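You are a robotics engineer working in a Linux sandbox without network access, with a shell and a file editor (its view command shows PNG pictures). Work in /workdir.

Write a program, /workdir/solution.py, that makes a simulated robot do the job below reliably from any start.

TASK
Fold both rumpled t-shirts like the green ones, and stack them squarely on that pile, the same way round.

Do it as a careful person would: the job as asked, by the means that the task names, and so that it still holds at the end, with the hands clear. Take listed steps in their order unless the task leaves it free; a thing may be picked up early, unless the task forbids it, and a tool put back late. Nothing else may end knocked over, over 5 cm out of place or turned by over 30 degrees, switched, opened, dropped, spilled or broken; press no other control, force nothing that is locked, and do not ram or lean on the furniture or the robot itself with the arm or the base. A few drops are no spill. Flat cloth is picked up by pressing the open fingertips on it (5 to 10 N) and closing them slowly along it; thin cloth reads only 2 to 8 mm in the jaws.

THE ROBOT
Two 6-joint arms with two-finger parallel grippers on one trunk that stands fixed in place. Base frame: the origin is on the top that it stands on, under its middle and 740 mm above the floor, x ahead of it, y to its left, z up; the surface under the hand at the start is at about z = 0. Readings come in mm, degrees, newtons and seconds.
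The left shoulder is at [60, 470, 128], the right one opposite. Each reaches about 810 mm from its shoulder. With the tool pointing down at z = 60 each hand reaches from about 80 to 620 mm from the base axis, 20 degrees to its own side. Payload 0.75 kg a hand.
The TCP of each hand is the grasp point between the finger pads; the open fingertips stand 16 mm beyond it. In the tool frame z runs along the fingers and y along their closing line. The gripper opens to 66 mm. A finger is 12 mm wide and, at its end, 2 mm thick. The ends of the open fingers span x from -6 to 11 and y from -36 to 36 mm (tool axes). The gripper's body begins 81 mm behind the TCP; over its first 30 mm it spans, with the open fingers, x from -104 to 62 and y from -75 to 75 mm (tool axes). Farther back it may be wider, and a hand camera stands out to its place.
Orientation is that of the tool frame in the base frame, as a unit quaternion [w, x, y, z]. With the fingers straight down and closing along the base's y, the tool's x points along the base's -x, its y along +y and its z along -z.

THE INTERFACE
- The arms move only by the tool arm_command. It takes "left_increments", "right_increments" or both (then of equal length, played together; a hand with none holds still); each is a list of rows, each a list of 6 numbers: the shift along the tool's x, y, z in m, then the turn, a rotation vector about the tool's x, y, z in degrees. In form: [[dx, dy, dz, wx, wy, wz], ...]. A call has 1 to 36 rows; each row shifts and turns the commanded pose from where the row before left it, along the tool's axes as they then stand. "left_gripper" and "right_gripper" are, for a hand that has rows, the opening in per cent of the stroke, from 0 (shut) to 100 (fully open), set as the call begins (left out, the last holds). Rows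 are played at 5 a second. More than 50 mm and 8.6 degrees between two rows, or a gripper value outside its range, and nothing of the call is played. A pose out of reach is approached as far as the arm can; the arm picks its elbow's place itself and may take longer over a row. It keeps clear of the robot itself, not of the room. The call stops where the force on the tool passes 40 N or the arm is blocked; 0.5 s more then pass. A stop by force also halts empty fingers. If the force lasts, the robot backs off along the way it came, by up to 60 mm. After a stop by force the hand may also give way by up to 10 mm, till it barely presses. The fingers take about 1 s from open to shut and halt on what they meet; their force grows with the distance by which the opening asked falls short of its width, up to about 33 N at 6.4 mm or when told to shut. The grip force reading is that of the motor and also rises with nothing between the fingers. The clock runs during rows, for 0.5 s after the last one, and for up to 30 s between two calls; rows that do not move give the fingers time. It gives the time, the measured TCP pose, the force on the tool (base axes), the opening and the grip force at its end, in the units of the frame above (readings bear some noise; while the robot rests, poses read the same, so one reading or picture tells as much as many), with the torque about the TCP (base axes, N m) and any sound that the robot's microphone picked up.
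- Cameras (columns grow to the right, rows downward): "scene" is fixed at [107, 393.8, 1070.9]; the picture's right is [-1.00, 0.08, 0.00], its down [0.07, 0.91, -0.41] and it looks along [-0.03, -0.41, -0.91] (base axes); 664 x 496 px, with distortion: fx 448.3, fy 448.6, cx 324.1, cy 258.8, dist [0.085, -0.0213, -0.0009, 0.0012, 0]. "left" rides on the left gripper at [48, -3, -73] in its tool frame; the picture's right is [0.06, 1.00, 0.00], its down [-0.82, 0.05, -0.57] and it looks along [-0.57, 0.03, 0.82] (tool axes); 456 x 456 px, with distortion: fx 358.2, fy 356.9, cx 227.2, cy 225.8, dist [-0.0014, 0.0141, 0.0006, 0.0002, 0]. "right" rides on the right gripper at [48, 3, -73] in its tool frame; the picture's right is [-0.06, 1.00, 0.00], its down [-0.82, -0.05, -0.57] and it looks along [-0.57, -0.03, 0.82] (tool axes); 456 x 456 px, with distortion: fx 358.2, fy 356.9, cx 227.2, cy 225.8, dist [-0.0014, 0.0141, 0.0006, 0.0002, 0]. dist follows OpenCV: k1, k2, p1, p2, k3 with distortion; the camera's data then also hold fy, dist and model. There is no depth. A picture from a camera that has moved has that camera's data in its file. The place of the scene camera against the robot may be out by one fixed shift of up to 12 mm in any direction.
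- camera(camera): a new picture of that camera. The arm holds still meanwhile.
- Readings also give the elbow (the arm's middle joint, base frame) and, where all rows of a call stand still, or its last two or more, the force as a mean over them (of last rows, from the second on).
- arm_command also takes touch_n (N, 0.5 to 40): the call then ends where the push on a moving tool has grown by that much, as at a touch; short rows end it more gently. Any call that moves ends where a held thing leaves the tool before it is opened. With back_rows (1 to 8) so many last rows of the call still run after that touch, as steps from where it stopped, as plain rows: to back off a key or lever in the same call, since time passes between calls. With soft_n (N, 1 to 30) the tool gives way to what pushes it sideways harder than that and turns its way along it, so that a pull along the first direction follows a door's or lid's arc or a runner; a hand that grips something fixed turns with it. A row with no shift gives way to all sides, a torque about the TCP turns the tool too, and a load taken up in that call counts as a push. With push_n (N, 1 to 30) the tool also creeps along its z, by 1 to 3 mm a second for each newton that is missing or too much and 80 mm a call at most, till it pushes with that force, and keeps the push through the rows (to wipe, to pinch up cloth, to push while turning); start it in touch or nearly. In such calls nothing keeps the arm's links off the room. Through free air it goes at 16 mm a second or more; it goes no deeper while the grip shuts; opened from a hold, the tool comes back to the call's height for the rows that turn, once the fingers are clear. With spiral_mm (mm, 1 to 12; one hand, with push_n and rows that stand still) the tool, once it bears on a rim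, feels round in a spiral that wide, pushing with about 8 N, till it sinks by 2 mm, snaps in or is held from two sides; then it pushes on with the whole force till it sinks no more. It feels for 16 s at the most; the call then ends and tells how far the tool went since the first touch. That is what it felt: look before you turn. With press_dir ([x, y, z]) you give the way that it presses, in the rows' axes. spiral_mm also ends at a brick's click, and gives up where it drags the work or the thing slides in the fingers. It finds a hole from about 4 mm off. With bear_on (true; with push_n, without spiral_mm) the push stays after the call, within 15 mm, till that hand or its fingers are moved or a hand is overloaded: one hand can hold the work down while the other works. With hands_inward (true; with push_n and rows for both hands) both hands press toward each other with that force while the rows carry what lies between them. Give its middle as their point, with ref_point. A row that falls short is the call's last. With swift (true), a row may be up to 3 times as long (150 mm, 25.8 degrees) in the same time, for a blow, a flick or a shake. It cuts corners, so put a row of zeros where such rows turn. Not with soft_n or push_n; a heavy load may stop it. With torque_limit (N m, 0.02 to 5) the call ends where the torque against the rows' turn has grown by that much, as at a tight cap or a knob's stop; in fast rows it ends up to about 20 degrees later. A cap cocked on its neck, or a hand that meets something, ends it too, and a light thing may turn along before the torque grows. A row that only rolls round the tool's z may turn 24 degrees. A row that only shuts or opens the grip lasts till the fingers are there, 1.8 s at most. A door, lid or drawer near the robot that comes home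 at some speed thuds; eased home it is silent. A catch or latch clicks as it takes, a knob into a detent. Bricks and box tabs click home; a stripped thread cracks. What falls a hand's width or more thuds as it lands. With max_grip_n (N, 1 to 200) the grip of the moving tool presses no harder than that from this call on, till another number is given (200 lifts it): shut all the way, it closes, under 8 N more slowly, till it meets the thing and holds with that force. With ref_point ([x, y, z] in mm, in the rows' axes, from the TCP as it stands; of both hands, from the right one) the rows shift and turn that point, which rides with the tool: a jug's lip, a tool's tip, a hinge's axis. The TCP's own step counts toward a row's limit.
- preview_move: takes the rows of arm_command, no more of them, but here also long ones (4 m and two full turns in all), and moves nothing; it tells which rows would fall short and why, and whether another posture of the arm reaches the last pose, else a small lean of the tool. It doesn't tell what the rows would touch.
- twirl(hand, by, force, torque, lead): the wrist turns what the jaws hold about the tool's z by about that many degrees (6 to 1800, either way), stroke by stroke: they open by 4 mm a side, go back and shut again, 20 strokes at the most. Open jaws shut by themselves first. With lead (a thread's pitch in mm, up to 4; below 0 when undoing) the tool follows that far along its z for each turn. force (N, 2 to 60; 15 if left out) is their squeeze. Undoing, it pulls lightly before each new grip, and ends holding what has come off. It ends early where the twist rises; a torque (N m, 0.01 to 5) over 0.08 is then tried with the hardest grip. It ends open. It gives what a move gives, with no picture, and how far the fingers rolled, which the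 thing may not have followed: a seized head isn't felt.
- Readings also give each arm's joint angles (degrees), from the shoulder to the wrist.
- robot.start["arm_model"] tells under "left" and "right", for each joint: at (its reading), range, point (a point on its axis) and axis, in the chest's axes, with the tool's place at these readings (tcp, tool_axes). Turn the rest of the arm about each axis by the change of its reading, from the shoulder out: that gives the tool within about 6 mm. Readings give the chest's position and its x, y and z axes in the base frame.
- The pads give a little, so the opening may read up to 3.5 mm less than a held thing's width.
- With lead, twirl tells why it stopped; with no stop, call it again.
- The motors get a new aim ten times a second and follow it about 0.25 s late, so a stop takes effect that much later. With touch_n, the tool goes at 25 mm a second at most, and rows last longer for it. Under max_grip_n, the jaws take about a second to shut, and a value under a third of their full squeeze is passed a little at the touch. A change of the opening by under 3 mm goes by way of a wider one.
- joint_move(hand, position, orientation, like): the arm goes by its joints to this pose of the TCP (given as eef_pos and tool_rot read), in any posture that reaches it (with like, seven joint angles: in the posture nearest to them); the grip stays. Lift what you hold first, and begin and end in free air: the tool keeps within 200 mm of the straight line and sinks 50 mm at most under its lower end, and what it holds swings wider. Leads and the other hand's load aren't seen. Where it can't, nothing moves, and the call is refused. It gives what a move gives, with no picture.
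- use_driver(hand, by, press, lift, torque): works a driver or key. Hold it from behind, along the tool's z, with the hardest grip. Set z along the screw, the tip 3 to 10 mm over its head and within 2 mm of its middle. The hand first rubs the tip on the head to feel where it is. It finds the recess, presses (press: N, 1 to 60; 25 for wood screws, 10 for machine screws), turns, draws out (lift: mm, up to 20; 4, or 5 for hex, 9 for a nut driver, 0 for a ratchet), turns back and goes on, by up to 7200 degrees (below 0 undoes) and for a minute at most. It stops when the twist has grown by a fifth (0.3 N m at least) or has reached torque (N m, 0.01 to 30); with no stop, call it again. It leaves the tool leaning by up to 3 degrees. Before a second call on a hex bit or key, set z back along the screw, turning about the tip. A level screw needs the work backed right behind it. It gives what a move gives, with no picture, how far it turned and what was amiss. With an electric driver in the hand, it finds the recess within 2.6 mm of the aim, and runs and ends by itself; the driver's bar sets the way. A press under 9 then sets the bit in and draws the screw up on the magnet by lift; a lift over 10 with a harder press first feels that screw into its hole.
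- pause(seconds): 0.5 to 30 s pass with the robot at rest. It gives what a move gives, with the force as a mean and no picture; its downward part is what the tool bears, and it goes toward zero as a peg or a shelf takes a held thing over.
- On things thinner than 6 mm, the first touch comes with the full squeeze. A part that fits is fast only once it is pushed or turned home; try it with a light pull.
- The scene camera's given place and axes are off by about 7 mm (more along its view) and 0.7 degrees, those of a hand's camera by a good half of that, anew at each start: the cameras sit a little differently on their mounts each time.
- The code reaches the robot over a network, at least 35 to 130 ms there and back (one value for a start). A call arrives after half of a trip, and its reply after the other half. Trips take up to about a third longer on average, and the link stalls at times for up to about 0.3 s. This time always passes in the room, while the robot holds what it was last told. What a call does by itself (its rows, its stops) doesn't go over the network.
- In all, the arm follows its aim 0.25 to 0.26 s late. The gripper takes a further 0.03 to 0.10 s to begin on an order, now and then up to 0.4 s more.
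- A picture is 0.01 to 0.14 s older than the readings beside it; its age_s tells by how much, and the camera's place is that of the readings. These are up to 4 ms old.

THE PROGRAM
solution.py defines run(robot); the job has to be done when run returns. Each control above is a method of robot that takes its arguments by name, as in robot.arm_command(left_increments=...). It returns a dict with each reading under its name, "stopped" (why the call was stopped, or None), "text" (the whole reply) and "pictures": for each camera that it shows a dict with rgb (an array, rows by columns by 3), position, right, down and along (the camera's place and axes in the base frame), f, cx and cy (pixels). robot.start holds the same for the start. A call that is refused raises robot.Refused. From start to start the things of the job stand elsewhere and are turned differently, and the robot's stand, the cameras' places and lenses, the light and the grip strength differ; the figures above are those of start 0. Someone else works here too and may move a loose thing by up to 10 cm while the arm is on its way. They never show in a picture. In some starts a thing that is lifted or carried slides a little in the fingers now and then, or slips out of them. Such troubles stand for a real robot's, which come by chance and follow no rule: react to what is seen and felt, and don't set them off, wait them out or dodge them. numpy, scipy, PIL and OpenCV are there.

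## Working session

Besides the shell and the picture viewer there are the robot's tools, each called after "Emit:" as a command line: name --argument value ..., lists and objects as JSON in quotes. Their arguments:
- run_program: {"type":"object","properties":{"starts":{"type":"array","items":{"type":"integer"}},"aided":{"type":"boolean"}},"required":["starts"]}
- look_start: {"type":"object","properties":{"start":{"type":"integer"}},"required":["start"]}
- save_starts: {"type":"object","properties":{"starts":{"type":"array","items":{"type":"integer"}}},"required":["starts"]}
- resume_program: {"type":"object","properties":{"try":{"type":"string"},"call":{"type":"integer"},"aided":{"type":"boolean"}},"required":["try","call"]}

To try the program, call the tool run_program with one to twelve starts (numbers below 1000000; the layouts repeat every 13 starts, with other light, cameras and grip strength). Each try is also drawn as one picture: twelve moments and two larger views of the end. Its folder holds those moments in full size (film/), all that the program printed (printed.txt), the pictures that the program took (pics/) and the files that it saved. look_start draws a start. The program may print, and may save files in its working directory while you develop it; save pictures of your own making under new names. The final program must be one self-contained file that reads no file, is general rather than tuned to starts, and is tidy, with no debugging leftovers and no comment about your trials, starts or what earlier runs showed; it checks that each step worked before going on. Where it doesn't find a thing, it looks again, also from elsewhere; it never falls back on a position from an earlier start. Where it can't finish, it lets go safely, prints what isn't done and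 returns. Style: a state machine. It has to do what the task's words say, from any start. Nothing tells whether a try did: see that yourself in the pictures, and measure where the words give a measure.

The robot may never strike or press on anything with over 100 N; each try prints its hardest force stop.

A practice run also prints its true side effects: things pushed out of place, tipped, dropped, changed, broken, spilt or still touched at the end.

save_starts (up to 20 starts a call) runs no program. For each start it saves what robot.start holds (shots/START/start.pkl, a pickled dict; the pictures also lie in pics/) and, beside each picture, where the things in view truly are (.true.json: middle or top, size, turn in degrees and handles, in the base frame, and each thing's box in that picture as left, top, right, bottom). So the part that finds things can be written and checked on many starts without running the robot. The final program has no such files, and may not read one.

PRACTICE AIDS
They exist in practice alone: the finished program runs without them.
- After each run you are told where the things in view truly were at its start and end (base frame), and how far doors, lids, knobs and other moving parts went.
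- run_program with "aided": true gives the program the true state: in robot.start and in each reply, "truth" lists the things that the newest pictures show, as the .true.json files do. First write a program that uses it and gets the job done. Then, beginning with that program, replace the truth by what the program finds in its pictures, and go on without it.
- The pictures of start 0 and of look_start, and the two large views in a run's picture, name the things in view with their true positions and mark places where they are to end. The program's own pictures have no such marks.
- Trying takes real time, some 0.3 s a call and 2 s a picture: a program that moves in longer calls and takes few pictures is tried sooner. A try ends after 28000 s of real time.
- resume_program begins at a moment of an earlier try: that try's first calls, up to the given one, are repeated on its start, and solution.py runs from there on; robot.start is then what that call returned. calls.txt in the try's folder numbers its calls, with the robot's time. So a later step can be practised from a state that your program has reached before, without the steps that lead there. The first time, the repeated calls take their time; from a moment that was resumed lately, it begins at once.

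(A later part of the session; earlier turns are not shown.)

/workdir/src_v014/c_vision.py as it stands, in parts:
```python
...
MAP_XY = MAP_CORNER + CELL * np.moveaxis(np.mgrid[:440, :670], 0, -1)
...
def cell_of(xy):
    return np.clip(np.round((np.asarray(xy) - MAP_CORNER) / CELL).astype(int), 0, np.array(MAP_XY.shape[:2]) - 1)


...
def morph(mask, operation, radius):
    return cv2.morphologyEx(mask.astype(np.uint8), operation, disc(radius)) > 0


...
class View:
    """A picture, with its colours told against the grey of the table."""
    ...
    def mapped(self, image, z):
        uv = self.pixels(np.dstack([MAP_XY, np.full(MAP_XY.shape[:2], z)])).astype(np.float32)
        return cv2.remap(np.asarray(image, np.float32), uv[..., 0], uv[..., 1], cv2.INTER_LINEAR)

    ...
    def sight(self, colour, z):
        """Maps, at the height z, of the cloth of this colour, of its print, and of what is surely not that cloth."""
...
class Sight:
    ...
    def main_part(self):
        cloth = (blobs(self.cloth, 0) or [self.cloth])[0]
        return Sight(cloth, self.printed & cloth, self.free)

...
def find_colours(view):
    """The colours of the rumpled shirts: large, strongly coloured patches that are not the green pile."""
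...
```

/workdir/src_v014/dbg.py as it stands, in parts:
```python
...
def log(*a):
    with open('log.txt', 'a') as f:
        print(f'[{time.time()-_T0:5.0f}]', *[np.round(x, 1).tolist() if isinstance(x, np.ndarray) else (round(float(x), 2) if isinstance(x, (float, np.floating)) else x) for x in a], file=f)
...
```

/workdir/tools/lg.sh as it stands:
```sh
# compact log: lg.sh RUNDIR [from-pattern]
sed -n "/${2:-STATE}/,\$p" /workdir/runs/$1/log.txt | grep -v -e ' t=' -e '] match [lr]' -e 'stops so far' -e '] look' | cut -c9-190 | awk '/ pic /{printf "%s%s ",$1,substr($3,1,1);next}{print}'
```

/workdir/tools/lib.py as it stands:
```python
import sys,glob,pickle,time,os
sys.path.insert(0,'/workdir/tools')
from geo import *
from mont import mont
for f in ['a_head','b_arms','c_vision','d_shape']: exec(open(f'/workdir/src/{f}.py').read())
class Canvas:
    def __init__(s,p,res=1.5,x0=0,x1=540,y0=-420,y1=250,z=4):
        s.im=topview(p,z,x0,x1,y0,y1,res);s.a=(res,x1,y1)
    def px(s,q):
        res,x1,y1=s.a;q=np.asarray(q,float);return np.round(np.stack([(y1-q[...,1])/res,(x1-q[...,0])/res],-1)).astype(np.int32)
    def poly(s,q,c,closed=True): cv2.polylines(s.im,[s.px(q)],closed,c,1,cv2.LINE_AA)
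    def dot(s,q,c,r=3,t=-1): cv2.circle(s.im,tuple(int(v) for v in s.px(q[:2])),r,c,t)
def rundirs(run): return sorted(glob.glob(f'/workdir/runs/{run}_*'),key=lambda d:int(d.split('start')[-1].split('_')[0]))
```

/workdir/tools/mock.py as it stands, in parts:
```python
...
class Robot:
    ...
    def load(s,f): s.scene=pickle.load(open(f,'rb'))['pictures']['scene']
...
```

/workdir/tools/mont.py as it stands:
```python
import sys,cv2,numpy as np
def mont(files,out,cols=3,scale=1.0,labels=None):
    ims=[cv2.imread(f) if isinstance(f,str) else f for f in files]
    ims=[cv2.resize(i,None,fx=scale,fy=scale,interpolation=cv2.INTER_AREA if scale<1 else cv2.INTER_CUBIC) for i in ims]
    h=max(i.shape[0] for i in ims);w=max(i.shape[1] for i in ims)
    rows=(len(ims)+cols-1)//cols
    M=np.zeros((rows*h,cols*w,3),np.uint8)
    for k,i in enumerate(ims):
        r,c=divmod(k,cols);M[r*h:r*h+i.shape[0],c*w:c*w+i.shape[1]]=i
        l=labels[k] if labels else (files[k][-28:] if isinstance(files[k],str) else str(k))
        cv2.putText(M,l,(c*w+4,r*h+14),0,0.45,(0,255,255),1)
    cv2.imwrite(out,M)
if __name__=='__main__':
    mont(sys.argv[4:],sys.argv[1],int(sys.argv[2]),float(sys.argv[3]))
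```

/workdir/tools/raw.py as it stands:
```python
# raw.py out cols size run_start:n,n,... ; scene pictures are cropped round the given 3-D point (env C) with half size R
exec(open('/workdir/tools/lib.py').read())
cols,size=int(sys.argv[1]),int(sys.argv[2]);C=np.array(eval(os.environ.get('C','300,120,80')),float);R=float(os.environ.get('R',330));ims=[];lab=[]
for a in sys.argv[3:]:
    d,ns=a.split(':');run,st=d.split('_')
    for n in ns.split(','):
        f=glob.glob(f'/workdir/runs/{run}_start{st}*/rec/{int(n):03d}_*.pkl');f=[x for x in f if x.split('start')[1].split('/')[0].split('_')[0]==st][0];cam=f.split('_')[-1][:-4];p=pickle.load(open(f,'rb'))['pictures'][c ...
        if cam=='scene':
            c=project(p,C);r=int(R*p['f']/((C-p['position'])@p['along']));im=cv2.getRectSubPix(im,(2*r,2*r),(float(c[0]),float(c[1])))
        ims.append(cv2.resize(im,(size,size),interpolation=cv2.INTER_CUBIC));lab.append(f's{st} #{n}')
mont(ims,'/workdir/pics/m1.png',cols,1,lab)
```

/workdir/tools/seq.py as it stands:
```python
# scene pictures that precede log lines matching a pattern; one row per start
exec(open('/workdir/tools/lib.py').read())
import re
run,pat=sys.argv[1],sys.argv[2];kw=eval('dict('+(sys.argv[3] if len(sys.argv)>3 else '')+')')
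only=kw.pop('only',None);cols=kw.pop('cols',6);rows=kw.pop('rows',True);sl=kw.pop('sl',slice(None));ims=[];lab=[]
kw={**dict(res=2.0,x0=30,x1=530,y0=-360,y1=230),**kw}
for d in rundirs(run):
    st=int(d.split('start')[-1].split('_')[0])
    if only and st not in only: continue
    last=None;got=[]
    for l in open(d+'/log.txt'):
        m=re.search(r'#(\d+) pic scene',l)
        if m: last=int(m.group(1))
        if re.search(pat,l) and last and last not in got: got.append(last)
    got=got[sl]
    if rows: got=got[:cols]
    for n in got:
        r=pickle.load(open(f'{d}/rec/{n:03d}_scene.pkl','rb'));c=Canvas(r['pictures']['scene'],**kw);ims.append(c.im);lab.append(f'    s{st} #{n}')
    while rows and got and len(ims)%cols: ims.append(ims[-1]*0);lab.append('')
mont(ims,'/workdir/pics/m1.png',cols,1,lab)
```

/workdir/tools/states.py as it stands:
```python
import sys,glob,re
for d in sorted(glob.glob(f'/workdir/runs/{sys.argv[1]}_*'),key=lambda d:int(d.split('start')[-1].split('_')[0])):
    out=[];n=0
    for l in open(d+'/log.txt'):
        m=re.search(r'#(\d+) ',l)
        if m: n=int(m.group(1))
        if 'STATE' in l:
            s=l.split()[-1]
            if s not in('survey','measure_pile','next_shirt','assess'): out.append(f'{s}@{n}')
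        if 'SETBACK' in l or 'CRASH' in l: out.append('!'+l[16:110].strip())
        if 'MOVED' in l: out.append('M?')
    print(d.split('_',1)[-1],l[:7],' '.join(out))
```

```bash
cd /workdir && for s in 24 25 27 31 35 30; do sh tools/lg.sh 014_start$s | grep "pile \["; done; python tools/raw.py 6 300 014_24:4,12 014_25:4,12 014_27:4,12 014_31:4,12 014_35:4,11 014_30:4,12 2>&1 | tail -1;  python -c "
import pickle
for s,n in ((30,156),(34,173),(25,181),(32,179),(27,204),(33,200),(29,192)):
    r=pickle.load(open(f'runs/014_start{s}/rec/{n:03d}_scene.pkl','rb'))
    print([ t for t in r['truth'] if t['name'].startswith('blue')])
"; sed -n 3,22p runs/014_start25/log.txt | cut -c1-150
```

```text
#4l #6l #14l pile [344.7, 294.7] 179.53 [188.4, 173.0] top 35.46 off [5.6, 2.4] chest [-18.4, -2.7]
#4l #6l #14l pile [343.9, 329.7] -176.8 [180.7, 168.2] top 36.83 off [5.6, -15.0] chest [-16.3, 0.2]
#4l #6l #14l pile [342.9, 312.4] 179.04 [187.7, 171.5] top 35.47 off [5.3, -7.4] chest [-18.7, -1.1]
#4l #6l #14l pile [365.1, 331.7] 179.02 [185.2, 167.2] top 36.47 off [-15.8, -20.0] chest [-16.2, 0.8]
#4l #11l pile [358.1, 278.7] -179.06 [175.2, 173.3] top 37.76 off [-2.0, 10.0] chest [-11.0, -3.0]
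#4l #12l pile [355.6, 279.2] 177.47 [187.9, 172.2] top 35.56 off [-3.3, 12.2] chest [-17.3, -3.5]
IndexError: list index out of range
[{'name': 'blue t-shirt', 'centre': [292.0, -98.0, 15.0], 'corners': [[393.0, -148.0, 21.0], [343.0, 7.0, 8.0], [173.0, -51.0, 3.0], [218.0, -201.0, 3.0]], 'top_z': 40.0, 'own_corners': [[210.0, -142.0, 18.0], [188.0, -88.0, 12.0], [301.0, -99.0, 5.0], [331.0, -131.0, 9.0]], 'lies_open': 0.27, 'neck': [210.0, -122.0, 24.0]}, {'name': 'blue plug', 'centre': [386.0, -731.0, 7.0], 'size': [16.0, 14.0, 53.0], 'yaw': 0.0, 'tilt': 90, 'foot_top_z': [0.0, 14.0]}]
[{'name': 'blue t-shirt', 'centre': [292.0, -112.0, 16.0], 'corners': [[380.0, -172.0, 40.0], [343.0, -6.0, 9.0], [164.0, -72.0, 3.0], [209.0, -226.0, 3.0]], 'top_z': 49.0, 'own_corners': [[192.0, -168.0, 15.0], [198.0, -118.0, 18.0], [313.0, -92.0, 5.0], [361.0, -142.0, 32.0]], 'lies_open': 0.28, 'neck': [213.0, -143.0, 13.0]}, {'name': 'blue plug', 'centre': [386.0, -731.0, 7.0], 'size': [16.0, 14.0, 53.0], 'yaw': 0.0, 'tilt': 90, 'foot_top_z': [0.0, 14.0]}]
[{'name': 'blue t-shirt', 'centre': [268.0, -102.0, 15.0], 'corners': [[372.0, -145.0, 16.0], [312.0, 1.0, 12.0], [157.0, -66.0, 12.0], [217.0, -207.0, 2.0]], 'top_z': 40.0, 'own_corners': [[193.0, -142.0, 8.0], [176.0, -114.0, 11.0], [270.0, -136.0, 9.0], [278.0, -96.0, 32.0]], 'lies_open': 0.25, 'neck': [180.0, -131.0, 8.0]}]
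[{'name': 'blue t-shirt', 'centre': [290.0, -125.0, 14.0], 'corners': [[387.0, -190.0, 13.0], [339.0, -21.0, 20.0], [171.0, -78.0, 8.0], [211.0, -221.0, 2.0]], 'top_z': 41.0, 'own_corners': [[206.0, -178.0, 22.0], [195.0, -117.0, 14.0], [267.0, -84.0, 9.0], [361.0, -202.0, 3.0]], 'lies_open': 0.28, 'neck': [202.0, -139.0, 9.0]}, {'name': 'blue plug', 'centre': [386.0, -731.0, 7.0], 'size': [16.0, 14.0, 53.0], 'yaw': 0.0, 'tilt': 90, 'foot_top_z': [0.0, 14.0]}]
[{'name': 'blue t-shirt', 'centre': [295.0, -105.0, 15.0], 'corners': [[397.0, -155.0, 17.0], [342.0, -3.0, 17.0], [175.0, -76.0, 9.0], [220.0, -213.0, 2.0]], 'top_z': 39.0, 'own_corners': [[205.0, -165.0, 13.0], [207.0, -108.0, 16.0], [303.0, -62.0, 17.0], [353.0, -123.0, 13.0]], 'lies_open': 0.27, 'neck': [217.0, -145.0, 9.0]}]
[{'name': 'blue t-shirt', 'centre': [281.0, -75.0, 14.0], 'corners': [[384.0, -129.0, 18.0], [331.0, 22.0, 22.0], [169.0, -31.0, 10.0], [205.0, -184.0, 9.0]], 'top_z': 40.0, 'own_corners': [[188.0, -133.0, 16.0], [189.0, -87.0, 14.0], [257.0, -73.0, 7.0], [315.0, -76.0, 13.0]], 'lies_open': 0.27, 'neck': [209.0, -108.0, 12.0]}]
[{'name': 'blue t-shirt', 'centre': [297.0, -134.0, 14.0], 'corners': [[398.0, -184.0, 21.0], [349.0, -27.0, 5.0], [181.0, -87.0, 11.0], [230.0, -228.0, 6.0]], 'top_z': 37.0, 'own_corners': [[215.0, -163.0, 15.0], [203.0, -134.0, 17.0], [309.0, -114.0, 5.0], [327.0, -239.0, 7.0]], 'lies_open': 0.27, 'neck': [206.0, -157.0, 18.0]}]
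[    2]    #1 t=2.6 r n=9 p=[381.9, -470.8, 220.5] F=[0.2, 0.3, 1.2] o=66.1 ff=0.1 swift=True 
[    2]    resync left [4.2, -0.5, 17.3, -0.2, 2.1, 1.0]
[    2]    resync right [-0.1, 0.6, -4.5, 0.2, -0.3, -0.3]
[    4]    #2 pic scene
[    4] STATE measure_pile
[    6]    #3 t=4.8 l n=6 p=[348.9, 297.9, 326.7] F=[-3.0, 2.0, -3.9] o=66.1 ff=0.1 left_gripper=100 
[    7]    #4 pic left
[    8]    #5 t=6.1 l n=2 p=[339.5, 332.1, 323.8] F=[3.3, -2.0, 2.1] o=66.1 ff=0.0 left_gripper=100 
[    9]    #6 pic left
[   10]    #7 t=7.9 l n=5 p=[349.3, 331.7, 112.8] F=[0.7, 0.4, 1.4] o=66.1 ff=0.1  
[   12]    #8 t=9.7 l n=6 p=[349.7, 331.6, 96.9] F=[0.6, -0.4, 2.1] o=66.1 ff=0.1 push_n=6 
[   14]    #9 t=11.5 l n=6 p=[350.7, 331.1, 82.4] F=[0.3, -0.7, 1.7] o=66.1 ff=0.0 push_n=6 
[   15]    #10 t=13.3 l n=6 p=[350.7, 331.2, 67.5] F=[0.1, -0.7, 1.5] o=66.1 ff=0.1 push_n=6 
[   17]    #11 t=15.1 l n=6 p=[351.7, 330.9, 54.7] F=[-0.3, -1.0, 3.8] o=66.1 ff=0.1 push_n=6 
[   20]    #12 t=16.9 l n=6 p=[351.6, 330.9, 52.9] F=[-1.4, 1.0, 5.7] o=66.1 ff=0.0 push_n=6 
[   21]    #13 t=17.7 l n=1 p=[346.6, 333.7, 68.4] F=[0.9, -0.7, -1.9] o=66.1 ff=0.2  
[   22]    #14 pic left
[   22] pile [343.9, 329.7] -176.8 [180.7, 168.2] top 36.83 off [5.6, -15.0] chest [-16.3, 0.2]
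[   22] STATE next_shirt
[   22] STATE make_room
```

```bash
cd /workdir && python tools/raw.py 6 300 014_24:4,6,14 014_25:4,6,14 014_27:4,6,14 014_31:4,6,14 014_35:4,11 014_30:4,12 2>&1 | tail -1
```

```text
(no output)
```

View /workdir/pics/m1.png

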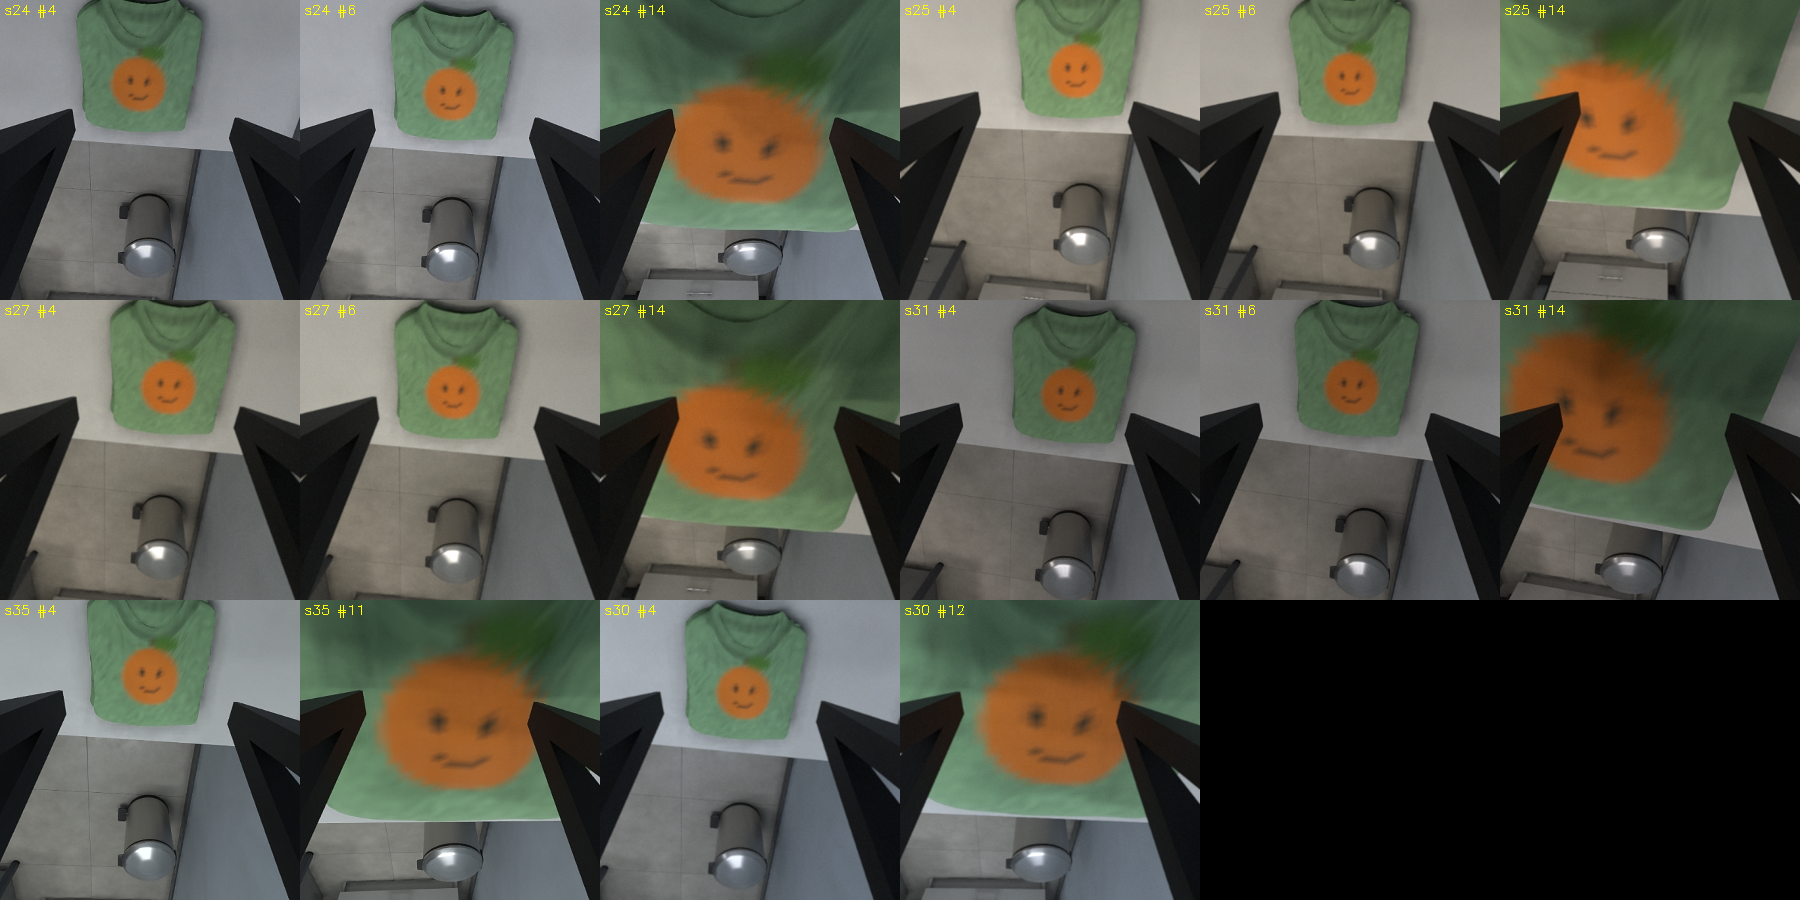

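```bash
cd /workdir && python tools/seq.py 014 '\] (frame|strip|packet) ' 'cols=5,res=1.5,only=(25,27,29,32,33,34),x0=-40,x1=500,y0=-300,y1=240'
```

```text
(no output)
```

View /workdir/pics/m1.png

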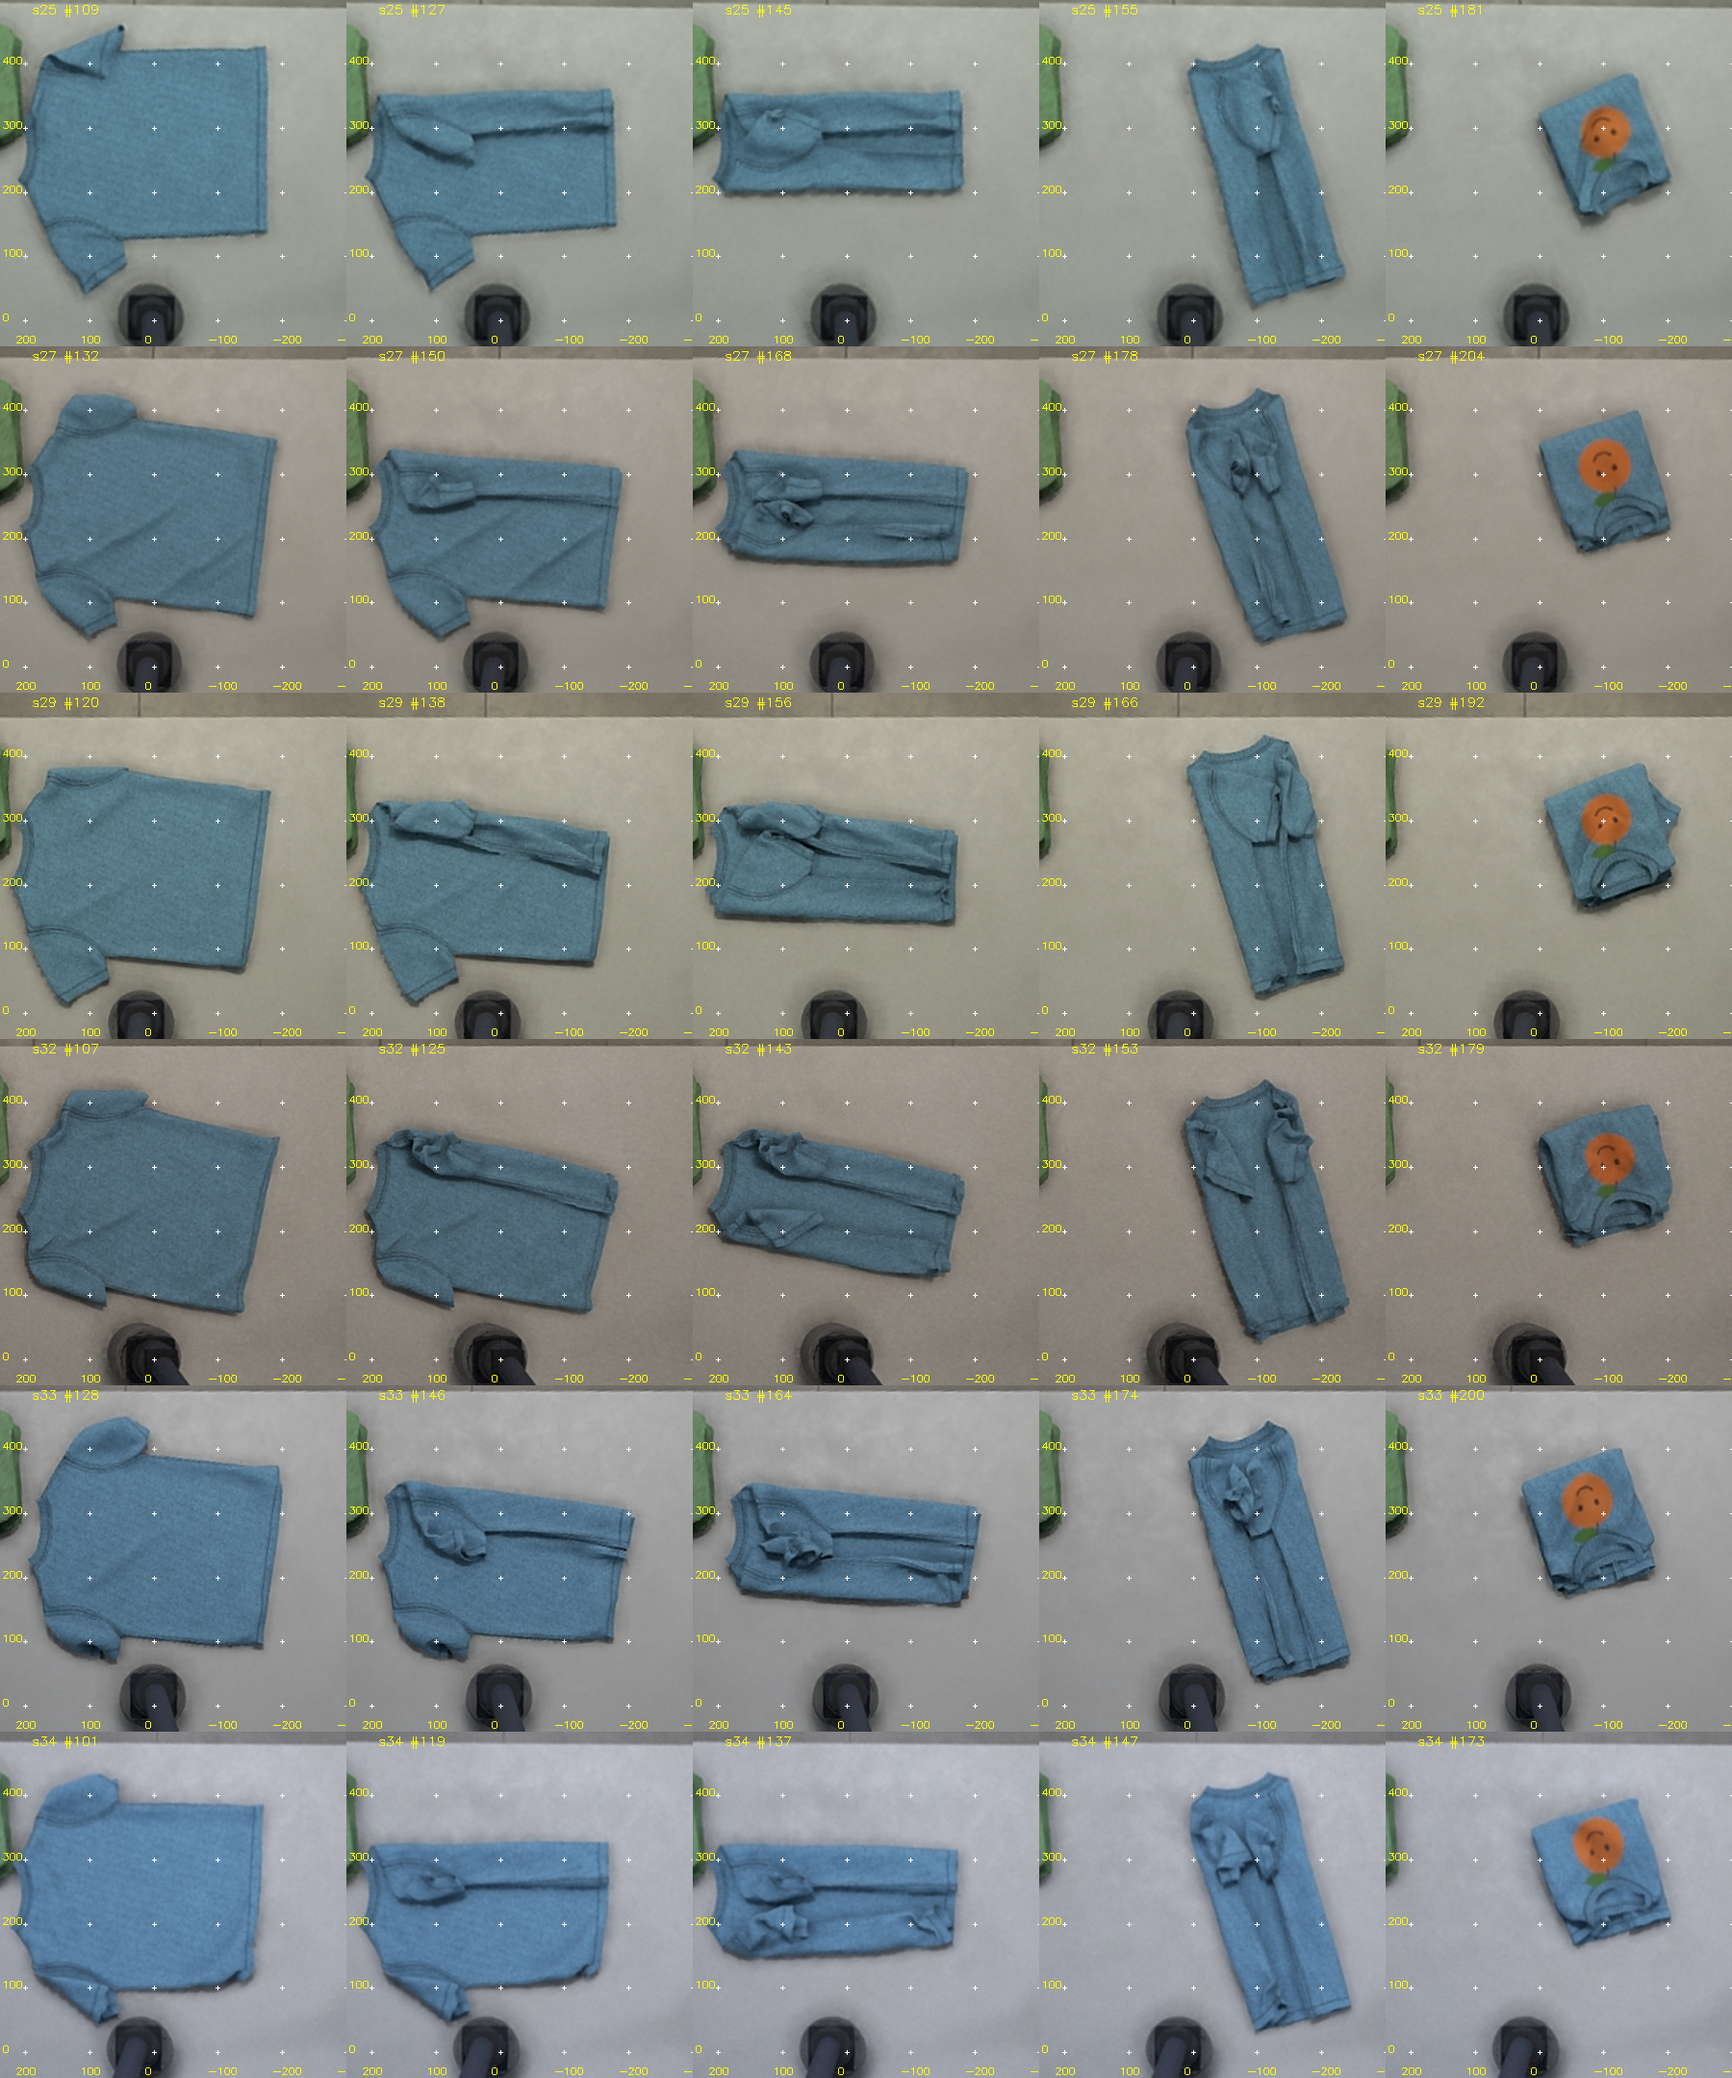

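```bash
cd /workdir && python tools/seq.py 014 'STATE spread' 'cols=4,res=1.4,rows=False,x0=20,x1=530,y0=-350,y1=230'
```

```text
(no output)
```

View /workdir/pics/m1.png

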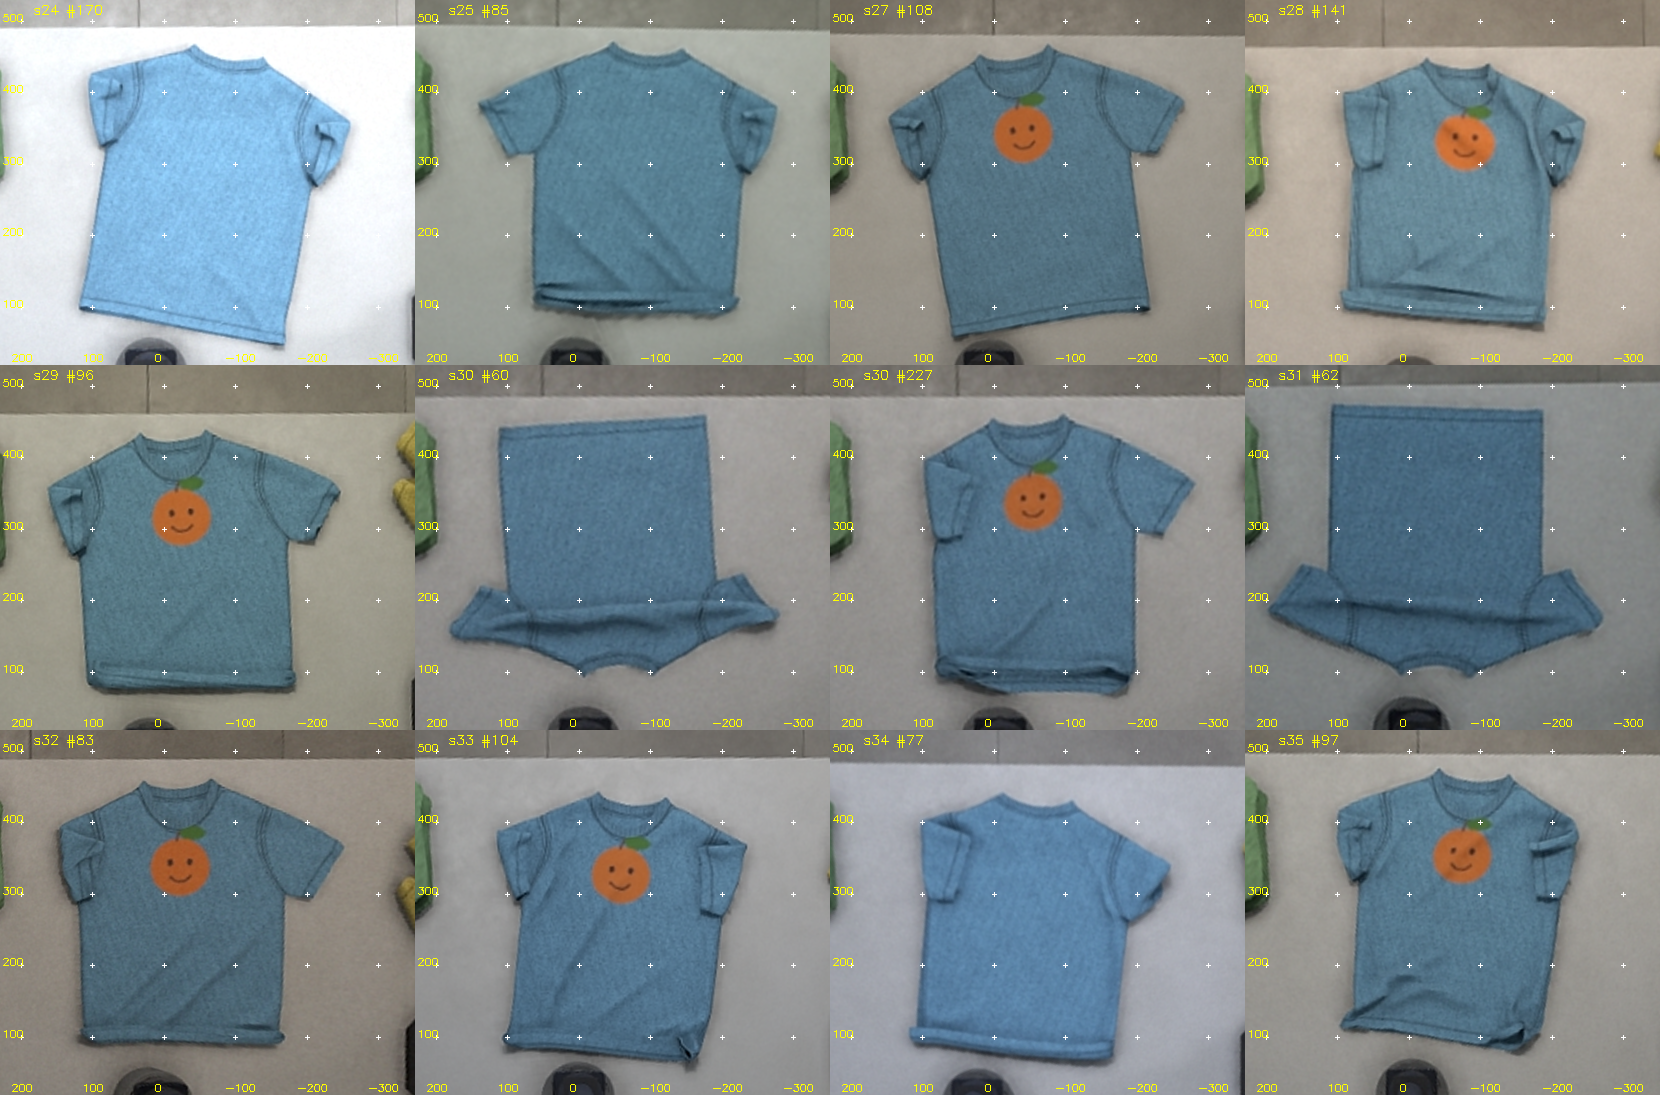

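```bash
cd /workdir && ls shots | tr '\n' ' '; cat > /tmp/cov.py <<'E'
exec(open('/workdir/tools/lib.py').read())
fs=glob.glob('shots/*/start.pkl')+glob.glob('runs/014*/rec/000_start.pkl')+glob.glob('runs/008*/rec/000_start.pkl');seen=set();n=0
for f in fs:
    p=pickle.load(open(f,'rb'))['pictures']['scene'];k=tuple(np.round(p['position']))
    if k in seen: continue
    seen.add(k);n+=1;v=View(p);m=v.mapped(np.ones(p['rgb'].shape[:2]),0.)>.5
    out=[int(MAP_XY[:,cell_of((0,y))[1],0][m[:,cell_of((0,y))[1]]].max()) if m[:,cell_of((0,y))[1]].any() else 0 for y in (-520,-450,-300,-200,-50,100,200,300,380)]
    lo=[int(MAP_XY[:,cell_of((0,y))[1],0][m[:,cell_of((0,y))[1]]].min()) if m[:,cell_of((0,y))[1]].any() else 999 for y in (-300,100,330)]
    if min(out)<480 or max(lo)>-60: print(f.split('/')[1],k,out,lo)
print(n)
E
python /tmp/cov.py; grep -h "\] strip" runs/014_*/log.txt | cut -c9- | awk 'NR%2==1' | cut -c1-200
```

```text
0 1 10 11 12 13 14 15 16 17 18 19 2 3 4 5 6 7 8 9 9 (np.float64(37.0), np.float64(-162.0), np.float64(1150.0)) [618, 618, 618, 618, 618, 618, 618, 618, 618] [-10, -260, -260]
2 (np.float64(243.0), np.float64(328.0), np.float64(1083.0)) [530, 552, 598, 618, 618, 618, 438, 250, 98] [-260, -260, -260]
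6 (np.float64(1.0), np.float64(-87.0), np.float64(1145.0)) [618, 618, 618, 618, 618, 618, 618, 618, 618] [-56, -260, -260]
19 (np.float64(498.0), np.float64(-86.0), np.float64(1086.0)) [398, 408, 426, 436, 452, 468, 476, 486, 492] [-260, -260, -260]
7 (np.float64(210.0), np.float64(-263.0), np.float64(1103.0)) [476, 618, 618, 618, 618, 618, 618, 618, 618] [-260, -260, -260]
18 (np.float64(360.0), np.float64(-256.0), np.float64(1069.0)) [414, 604, 618, 618, 618, 618, 618, 618, 618] [-260, -260, -260]
014_start32 (np.float64(180.0), np.float64(377.0), np.float64(1089.0)) [618, 618, 618, 618, 618, 618, 618, 486, 202] [-260, -260, -260]
36
strip [278.5, 10.2] 90.62 [374.5, 149.9] 10.16 0.99 [[74.3, 73.4, 72.5, 75.6, 75.0], [-73.8, -74.7, -75.6, -72.4, -75.0]]
strip [245.1, 4.4] 86.64 [370.5, 159.7] 11.45 0.98 [[70.0, 78.5, 81.4, 82.0, 79.6], [-76.4, -79.6, -79.1, -78.5, -81.0]]
strip [227.7, 19.0] 85.83 [375.7, 161.7] 14.98 0.97 [[74.5, 76.3, 81.7, 82.0, 84.3], [-70.0, -78.1, -80.7, -92.9, -86.1]]
strip [234.3, -28.1] 86.64 [376.5, 165.4] 8.37 0.99 [[81.2, 83.9, 82.5, 83.1, 82.9], [-79.4, -84.4, -85.9, -83.3, -79.8]]
strip [258.6, 23.5] 87.72 [375.3, 158.9] 10.3 0.99 [[80.5, 81.6, 78.8, 78.0, 74.4], [-81.9, -80.7, -79.4, -76.1, -79.7]]
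strip [242.4, 15.8] 77.87 [371.2, 176.8] 8.45 0.97 [[78.2, 89.5, 89.2, 89.1, 89.1], [-82.6, -87.0, -90.2, -94.5, -88.6]]
strip [248.0, -9.4] 84.96 [374.2, 162.8] 8.97 0.98 [[74.5, 79.5, 82.6, 83.3, 82.9], [-78.5, -81.1, -82.2, -81.3, -84.2]]
strip [238.0, 18.5] 89.98 [373.2, 167.1] 9.88 0.98 [[72.0, 80.0, 84.0, 88.0, 88.0], [-78.0, -84.0, -84.0, -84.0, -86.0]]
strip [239.2, -9.6] 81.96 [370.2, 163.2] 11.17 0.98 [[75.2, 79.3, 84.6, 85.0, 81.5], [-79.5, -80.5, -82.0, -82.2, -84.2]]
```

```bash
cd /workdir && cat > /tmp/mv.py <<'E'
exec(open('/workdir/tools/lib.py').read())
import re
ims=[];lab=[];tot=0
for d in rundirs('014'):
    cols=find_colours(View(pickle.load(open(sorted(glob.glob(d+'/rec/*scene.pkl'))[0],'rb'))['pictures']['scene']))
    blue=min(cols,key=lambda c:c[0]);sc=[]
    for l in open(d+'/log.txt'):
        if 'STATE' in l: st=l.split()[-1]
        m=re.search(r'#(\d+) pic scene',l)
        if m: sc.append(int(m.group(1)))
        if 'MOVED' in l:
            tot+=1
            if tot%2 or len(ims)>=24: continue
            vs=[View(pickle.load(open(f'{d}/rec/{n:03d}_scene.pkl','rb'))['pictures']['scene']) for n in sc[-2:]]
            a,b=vs[0].sight(blue,4.).main_part(),vs[1].sight(blue,4.)
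            ch=morph((a.cloth&b.free)|(b.cloth&a.free),cv2.MORPH_OPEN,6)
            for v in vs:
                im=v.mapped(v.rgb,4.).astype(np.uint8)[...,::-1].copy()
                if v is vs[1]: im[ch]=(0,0,255)
                ims.append(cv2.resize(im[::-1,::-1],None,fx=.45,fy=.45));lab.append(f'{d[-2:]} {st} {sc[-1]}')
print(tot);mont(ims,'/workdir/pics/m1.png',6,1,lab)
E
python /tmp/mv.py
```

```text
13
```

View /workdir/pics/m1.png

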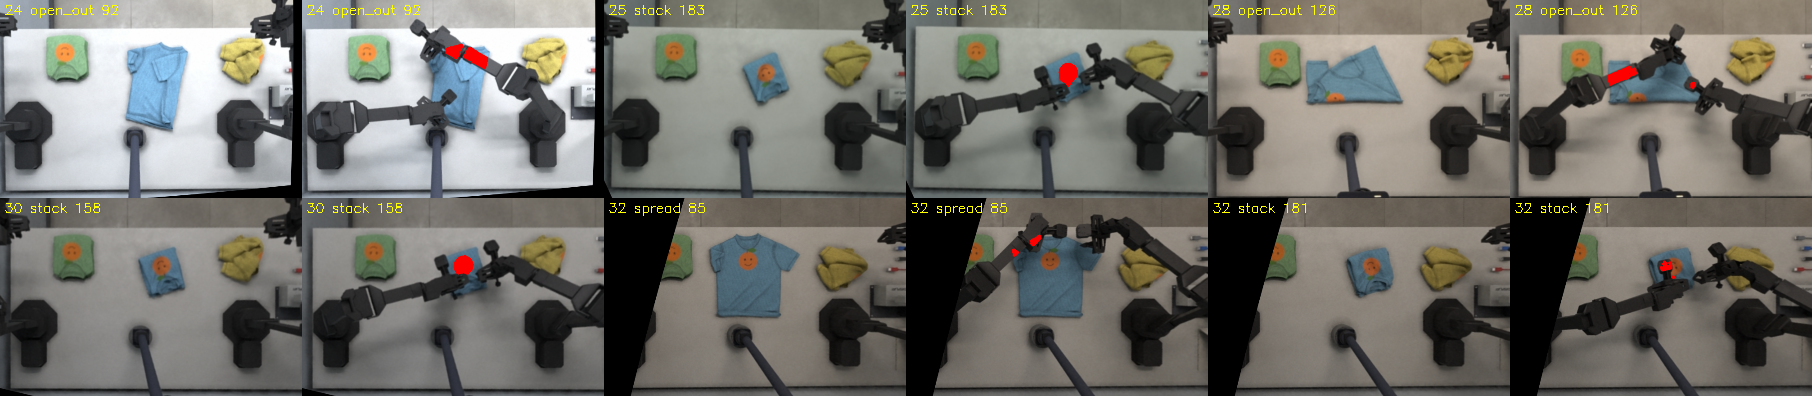

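```bash
cd /workdir && python tools/states.py 014 | cut -c1-420; python tools/seq.py 014 'STATE (open_out|spread|unfurl)' 'cols=6,res=2.0,sl=slice(1,7),only=(24,27,28,29,33,35),x0=20,x1=530,y0=-350,y1=230'
```

```text
start24 [ 2302] make_room@14 make_room@25 unfurl@29 !Blocked('stopped in row 3 (left hand): the force on the tool passed its limit at 40 N (the rea unfurl@39 open_out@73 M? open_out@90 M? open_out@107 M? !Blocked('a pose was out of reach') unfurl@119 open_out@153 spread@170 fold_side@194 finish@210
start25 [ 2531] make_room@14 unfurl@17 open_out@51 open_out@68 spread@85 fold_side@109 fold_side@125 swing_strip@143 fold_in_half@153 stack@179 M? !Blocked('a pose was out of reach') unfurl@201 !Setback('the left hand caught no cloth') unfurl@211 finish@254
start26 [  336] make_room@11 make_room@22 unfurl@25 !Blocked('stopped in row 3 (left hand): the force on the tool passed its limit at 50 N (the rea unfurl@35 !Blocked('stopped in row 3 (left hand): the force on the tool passed its limit at 46 N (the rea unfurl@45 !Blocked('stopped in row 3 (left hand): the force on the tool passed its limit at 56 N (the rea finish@53
start27 [ 2412] make_room@14 make_room@25 make_room@36 unfurl@40 open_out@74 open_out@91 spread@108 fold_side@132 fold_side@148 swing_strip@166 fold_in_half@176 stack@202 !Blocked('a pose was out of reach') unfurl@224 M? finish@256
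start28 [ 2418] make_room@14 make_room@25 unfurl@28 open_out@73 unfurl@90 open_out@124 M? spread@141 !Blocked('a pose was out of reach') unfurl@160 open_out@194 open_out@211 finish@226
start29 [ 2249] make_room@14 unfurl@17 open_out@62 M? open_out@79 spread@96 fold_side@120 fold_side@136 swing_strip@154 fold_in_half@164 stack@190 !Blocked('a pose was out of reach') unfurl@212 !Setback('the left hand caught no cloth') unfurl@222 !Setback('the left hand caught no cloth') finish@230
start30 [ 2428] make_room@12 make_room@23 unfurl@26 spread@60 fold_side@84 fold_side@100 swing_strip@118 fold_in_half@128 stack@154 M? !Blocked('a pose was out of reach') unfurl@176 M? open_out@210 spread@227 finish@249
start31 [ 2376] make_room@14 make_room@25 unfurl@28 spread@62 fold_side@86 fold_side@102 swing_strip@120 fold_in_half@130 !Setback('the left hand caught no cloth') open_out@147 unfurl@147 open_out@181 open_out@198 finish@213
start32 [ 2460] make_room@12 unfurl@15 open_out@49 open_out@66 spread@83 M? fold_side@107 M? fold_side@123 swing_strip@141 fold_in_half@151 stack@177 M? !Blocked('a pose was out of reach') unfurl@205 !Blocked('stopped in row 4 (left hand): the force on the tool passed its limit at 43 N (the rea unfurl@219 finish@251
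start33 [ 2489] make_room@11 make_room@22 unfurl@25 open_out@70 open_out@87 spread@104 fold_side@128 fold_side@144 swing_strip@162 fold_in_half@172 stack@198 !Blocked('a pose was out of reach') unfurl@220 finish@252
start34 [ 1734] make_room@12 make_room@23 unfurl@26 open_out@60 spread@77 fold_side@101 fold_side@117 swing_strip@135 fold_in_half@145 stack@171 !Blocked('a pose was out of reach') !Setback('a shirt is not to be seen') !Setback('a shirt is not to be seen') finish@211
start35 [ 2294] make_room@11 unfurl@14 open_out@48 open_out@65 !Blocked('a pose was out of reach') open_out@80 spread@97 fold_side@121 fold_side@137 swing_strip@155 fold_in_half@165 !Blocked('stopped in row 4 (right hand): the held thing left the tool; the commanded pose is no open_out@183 unfurl@183 M? open_out@217 finish@232
```

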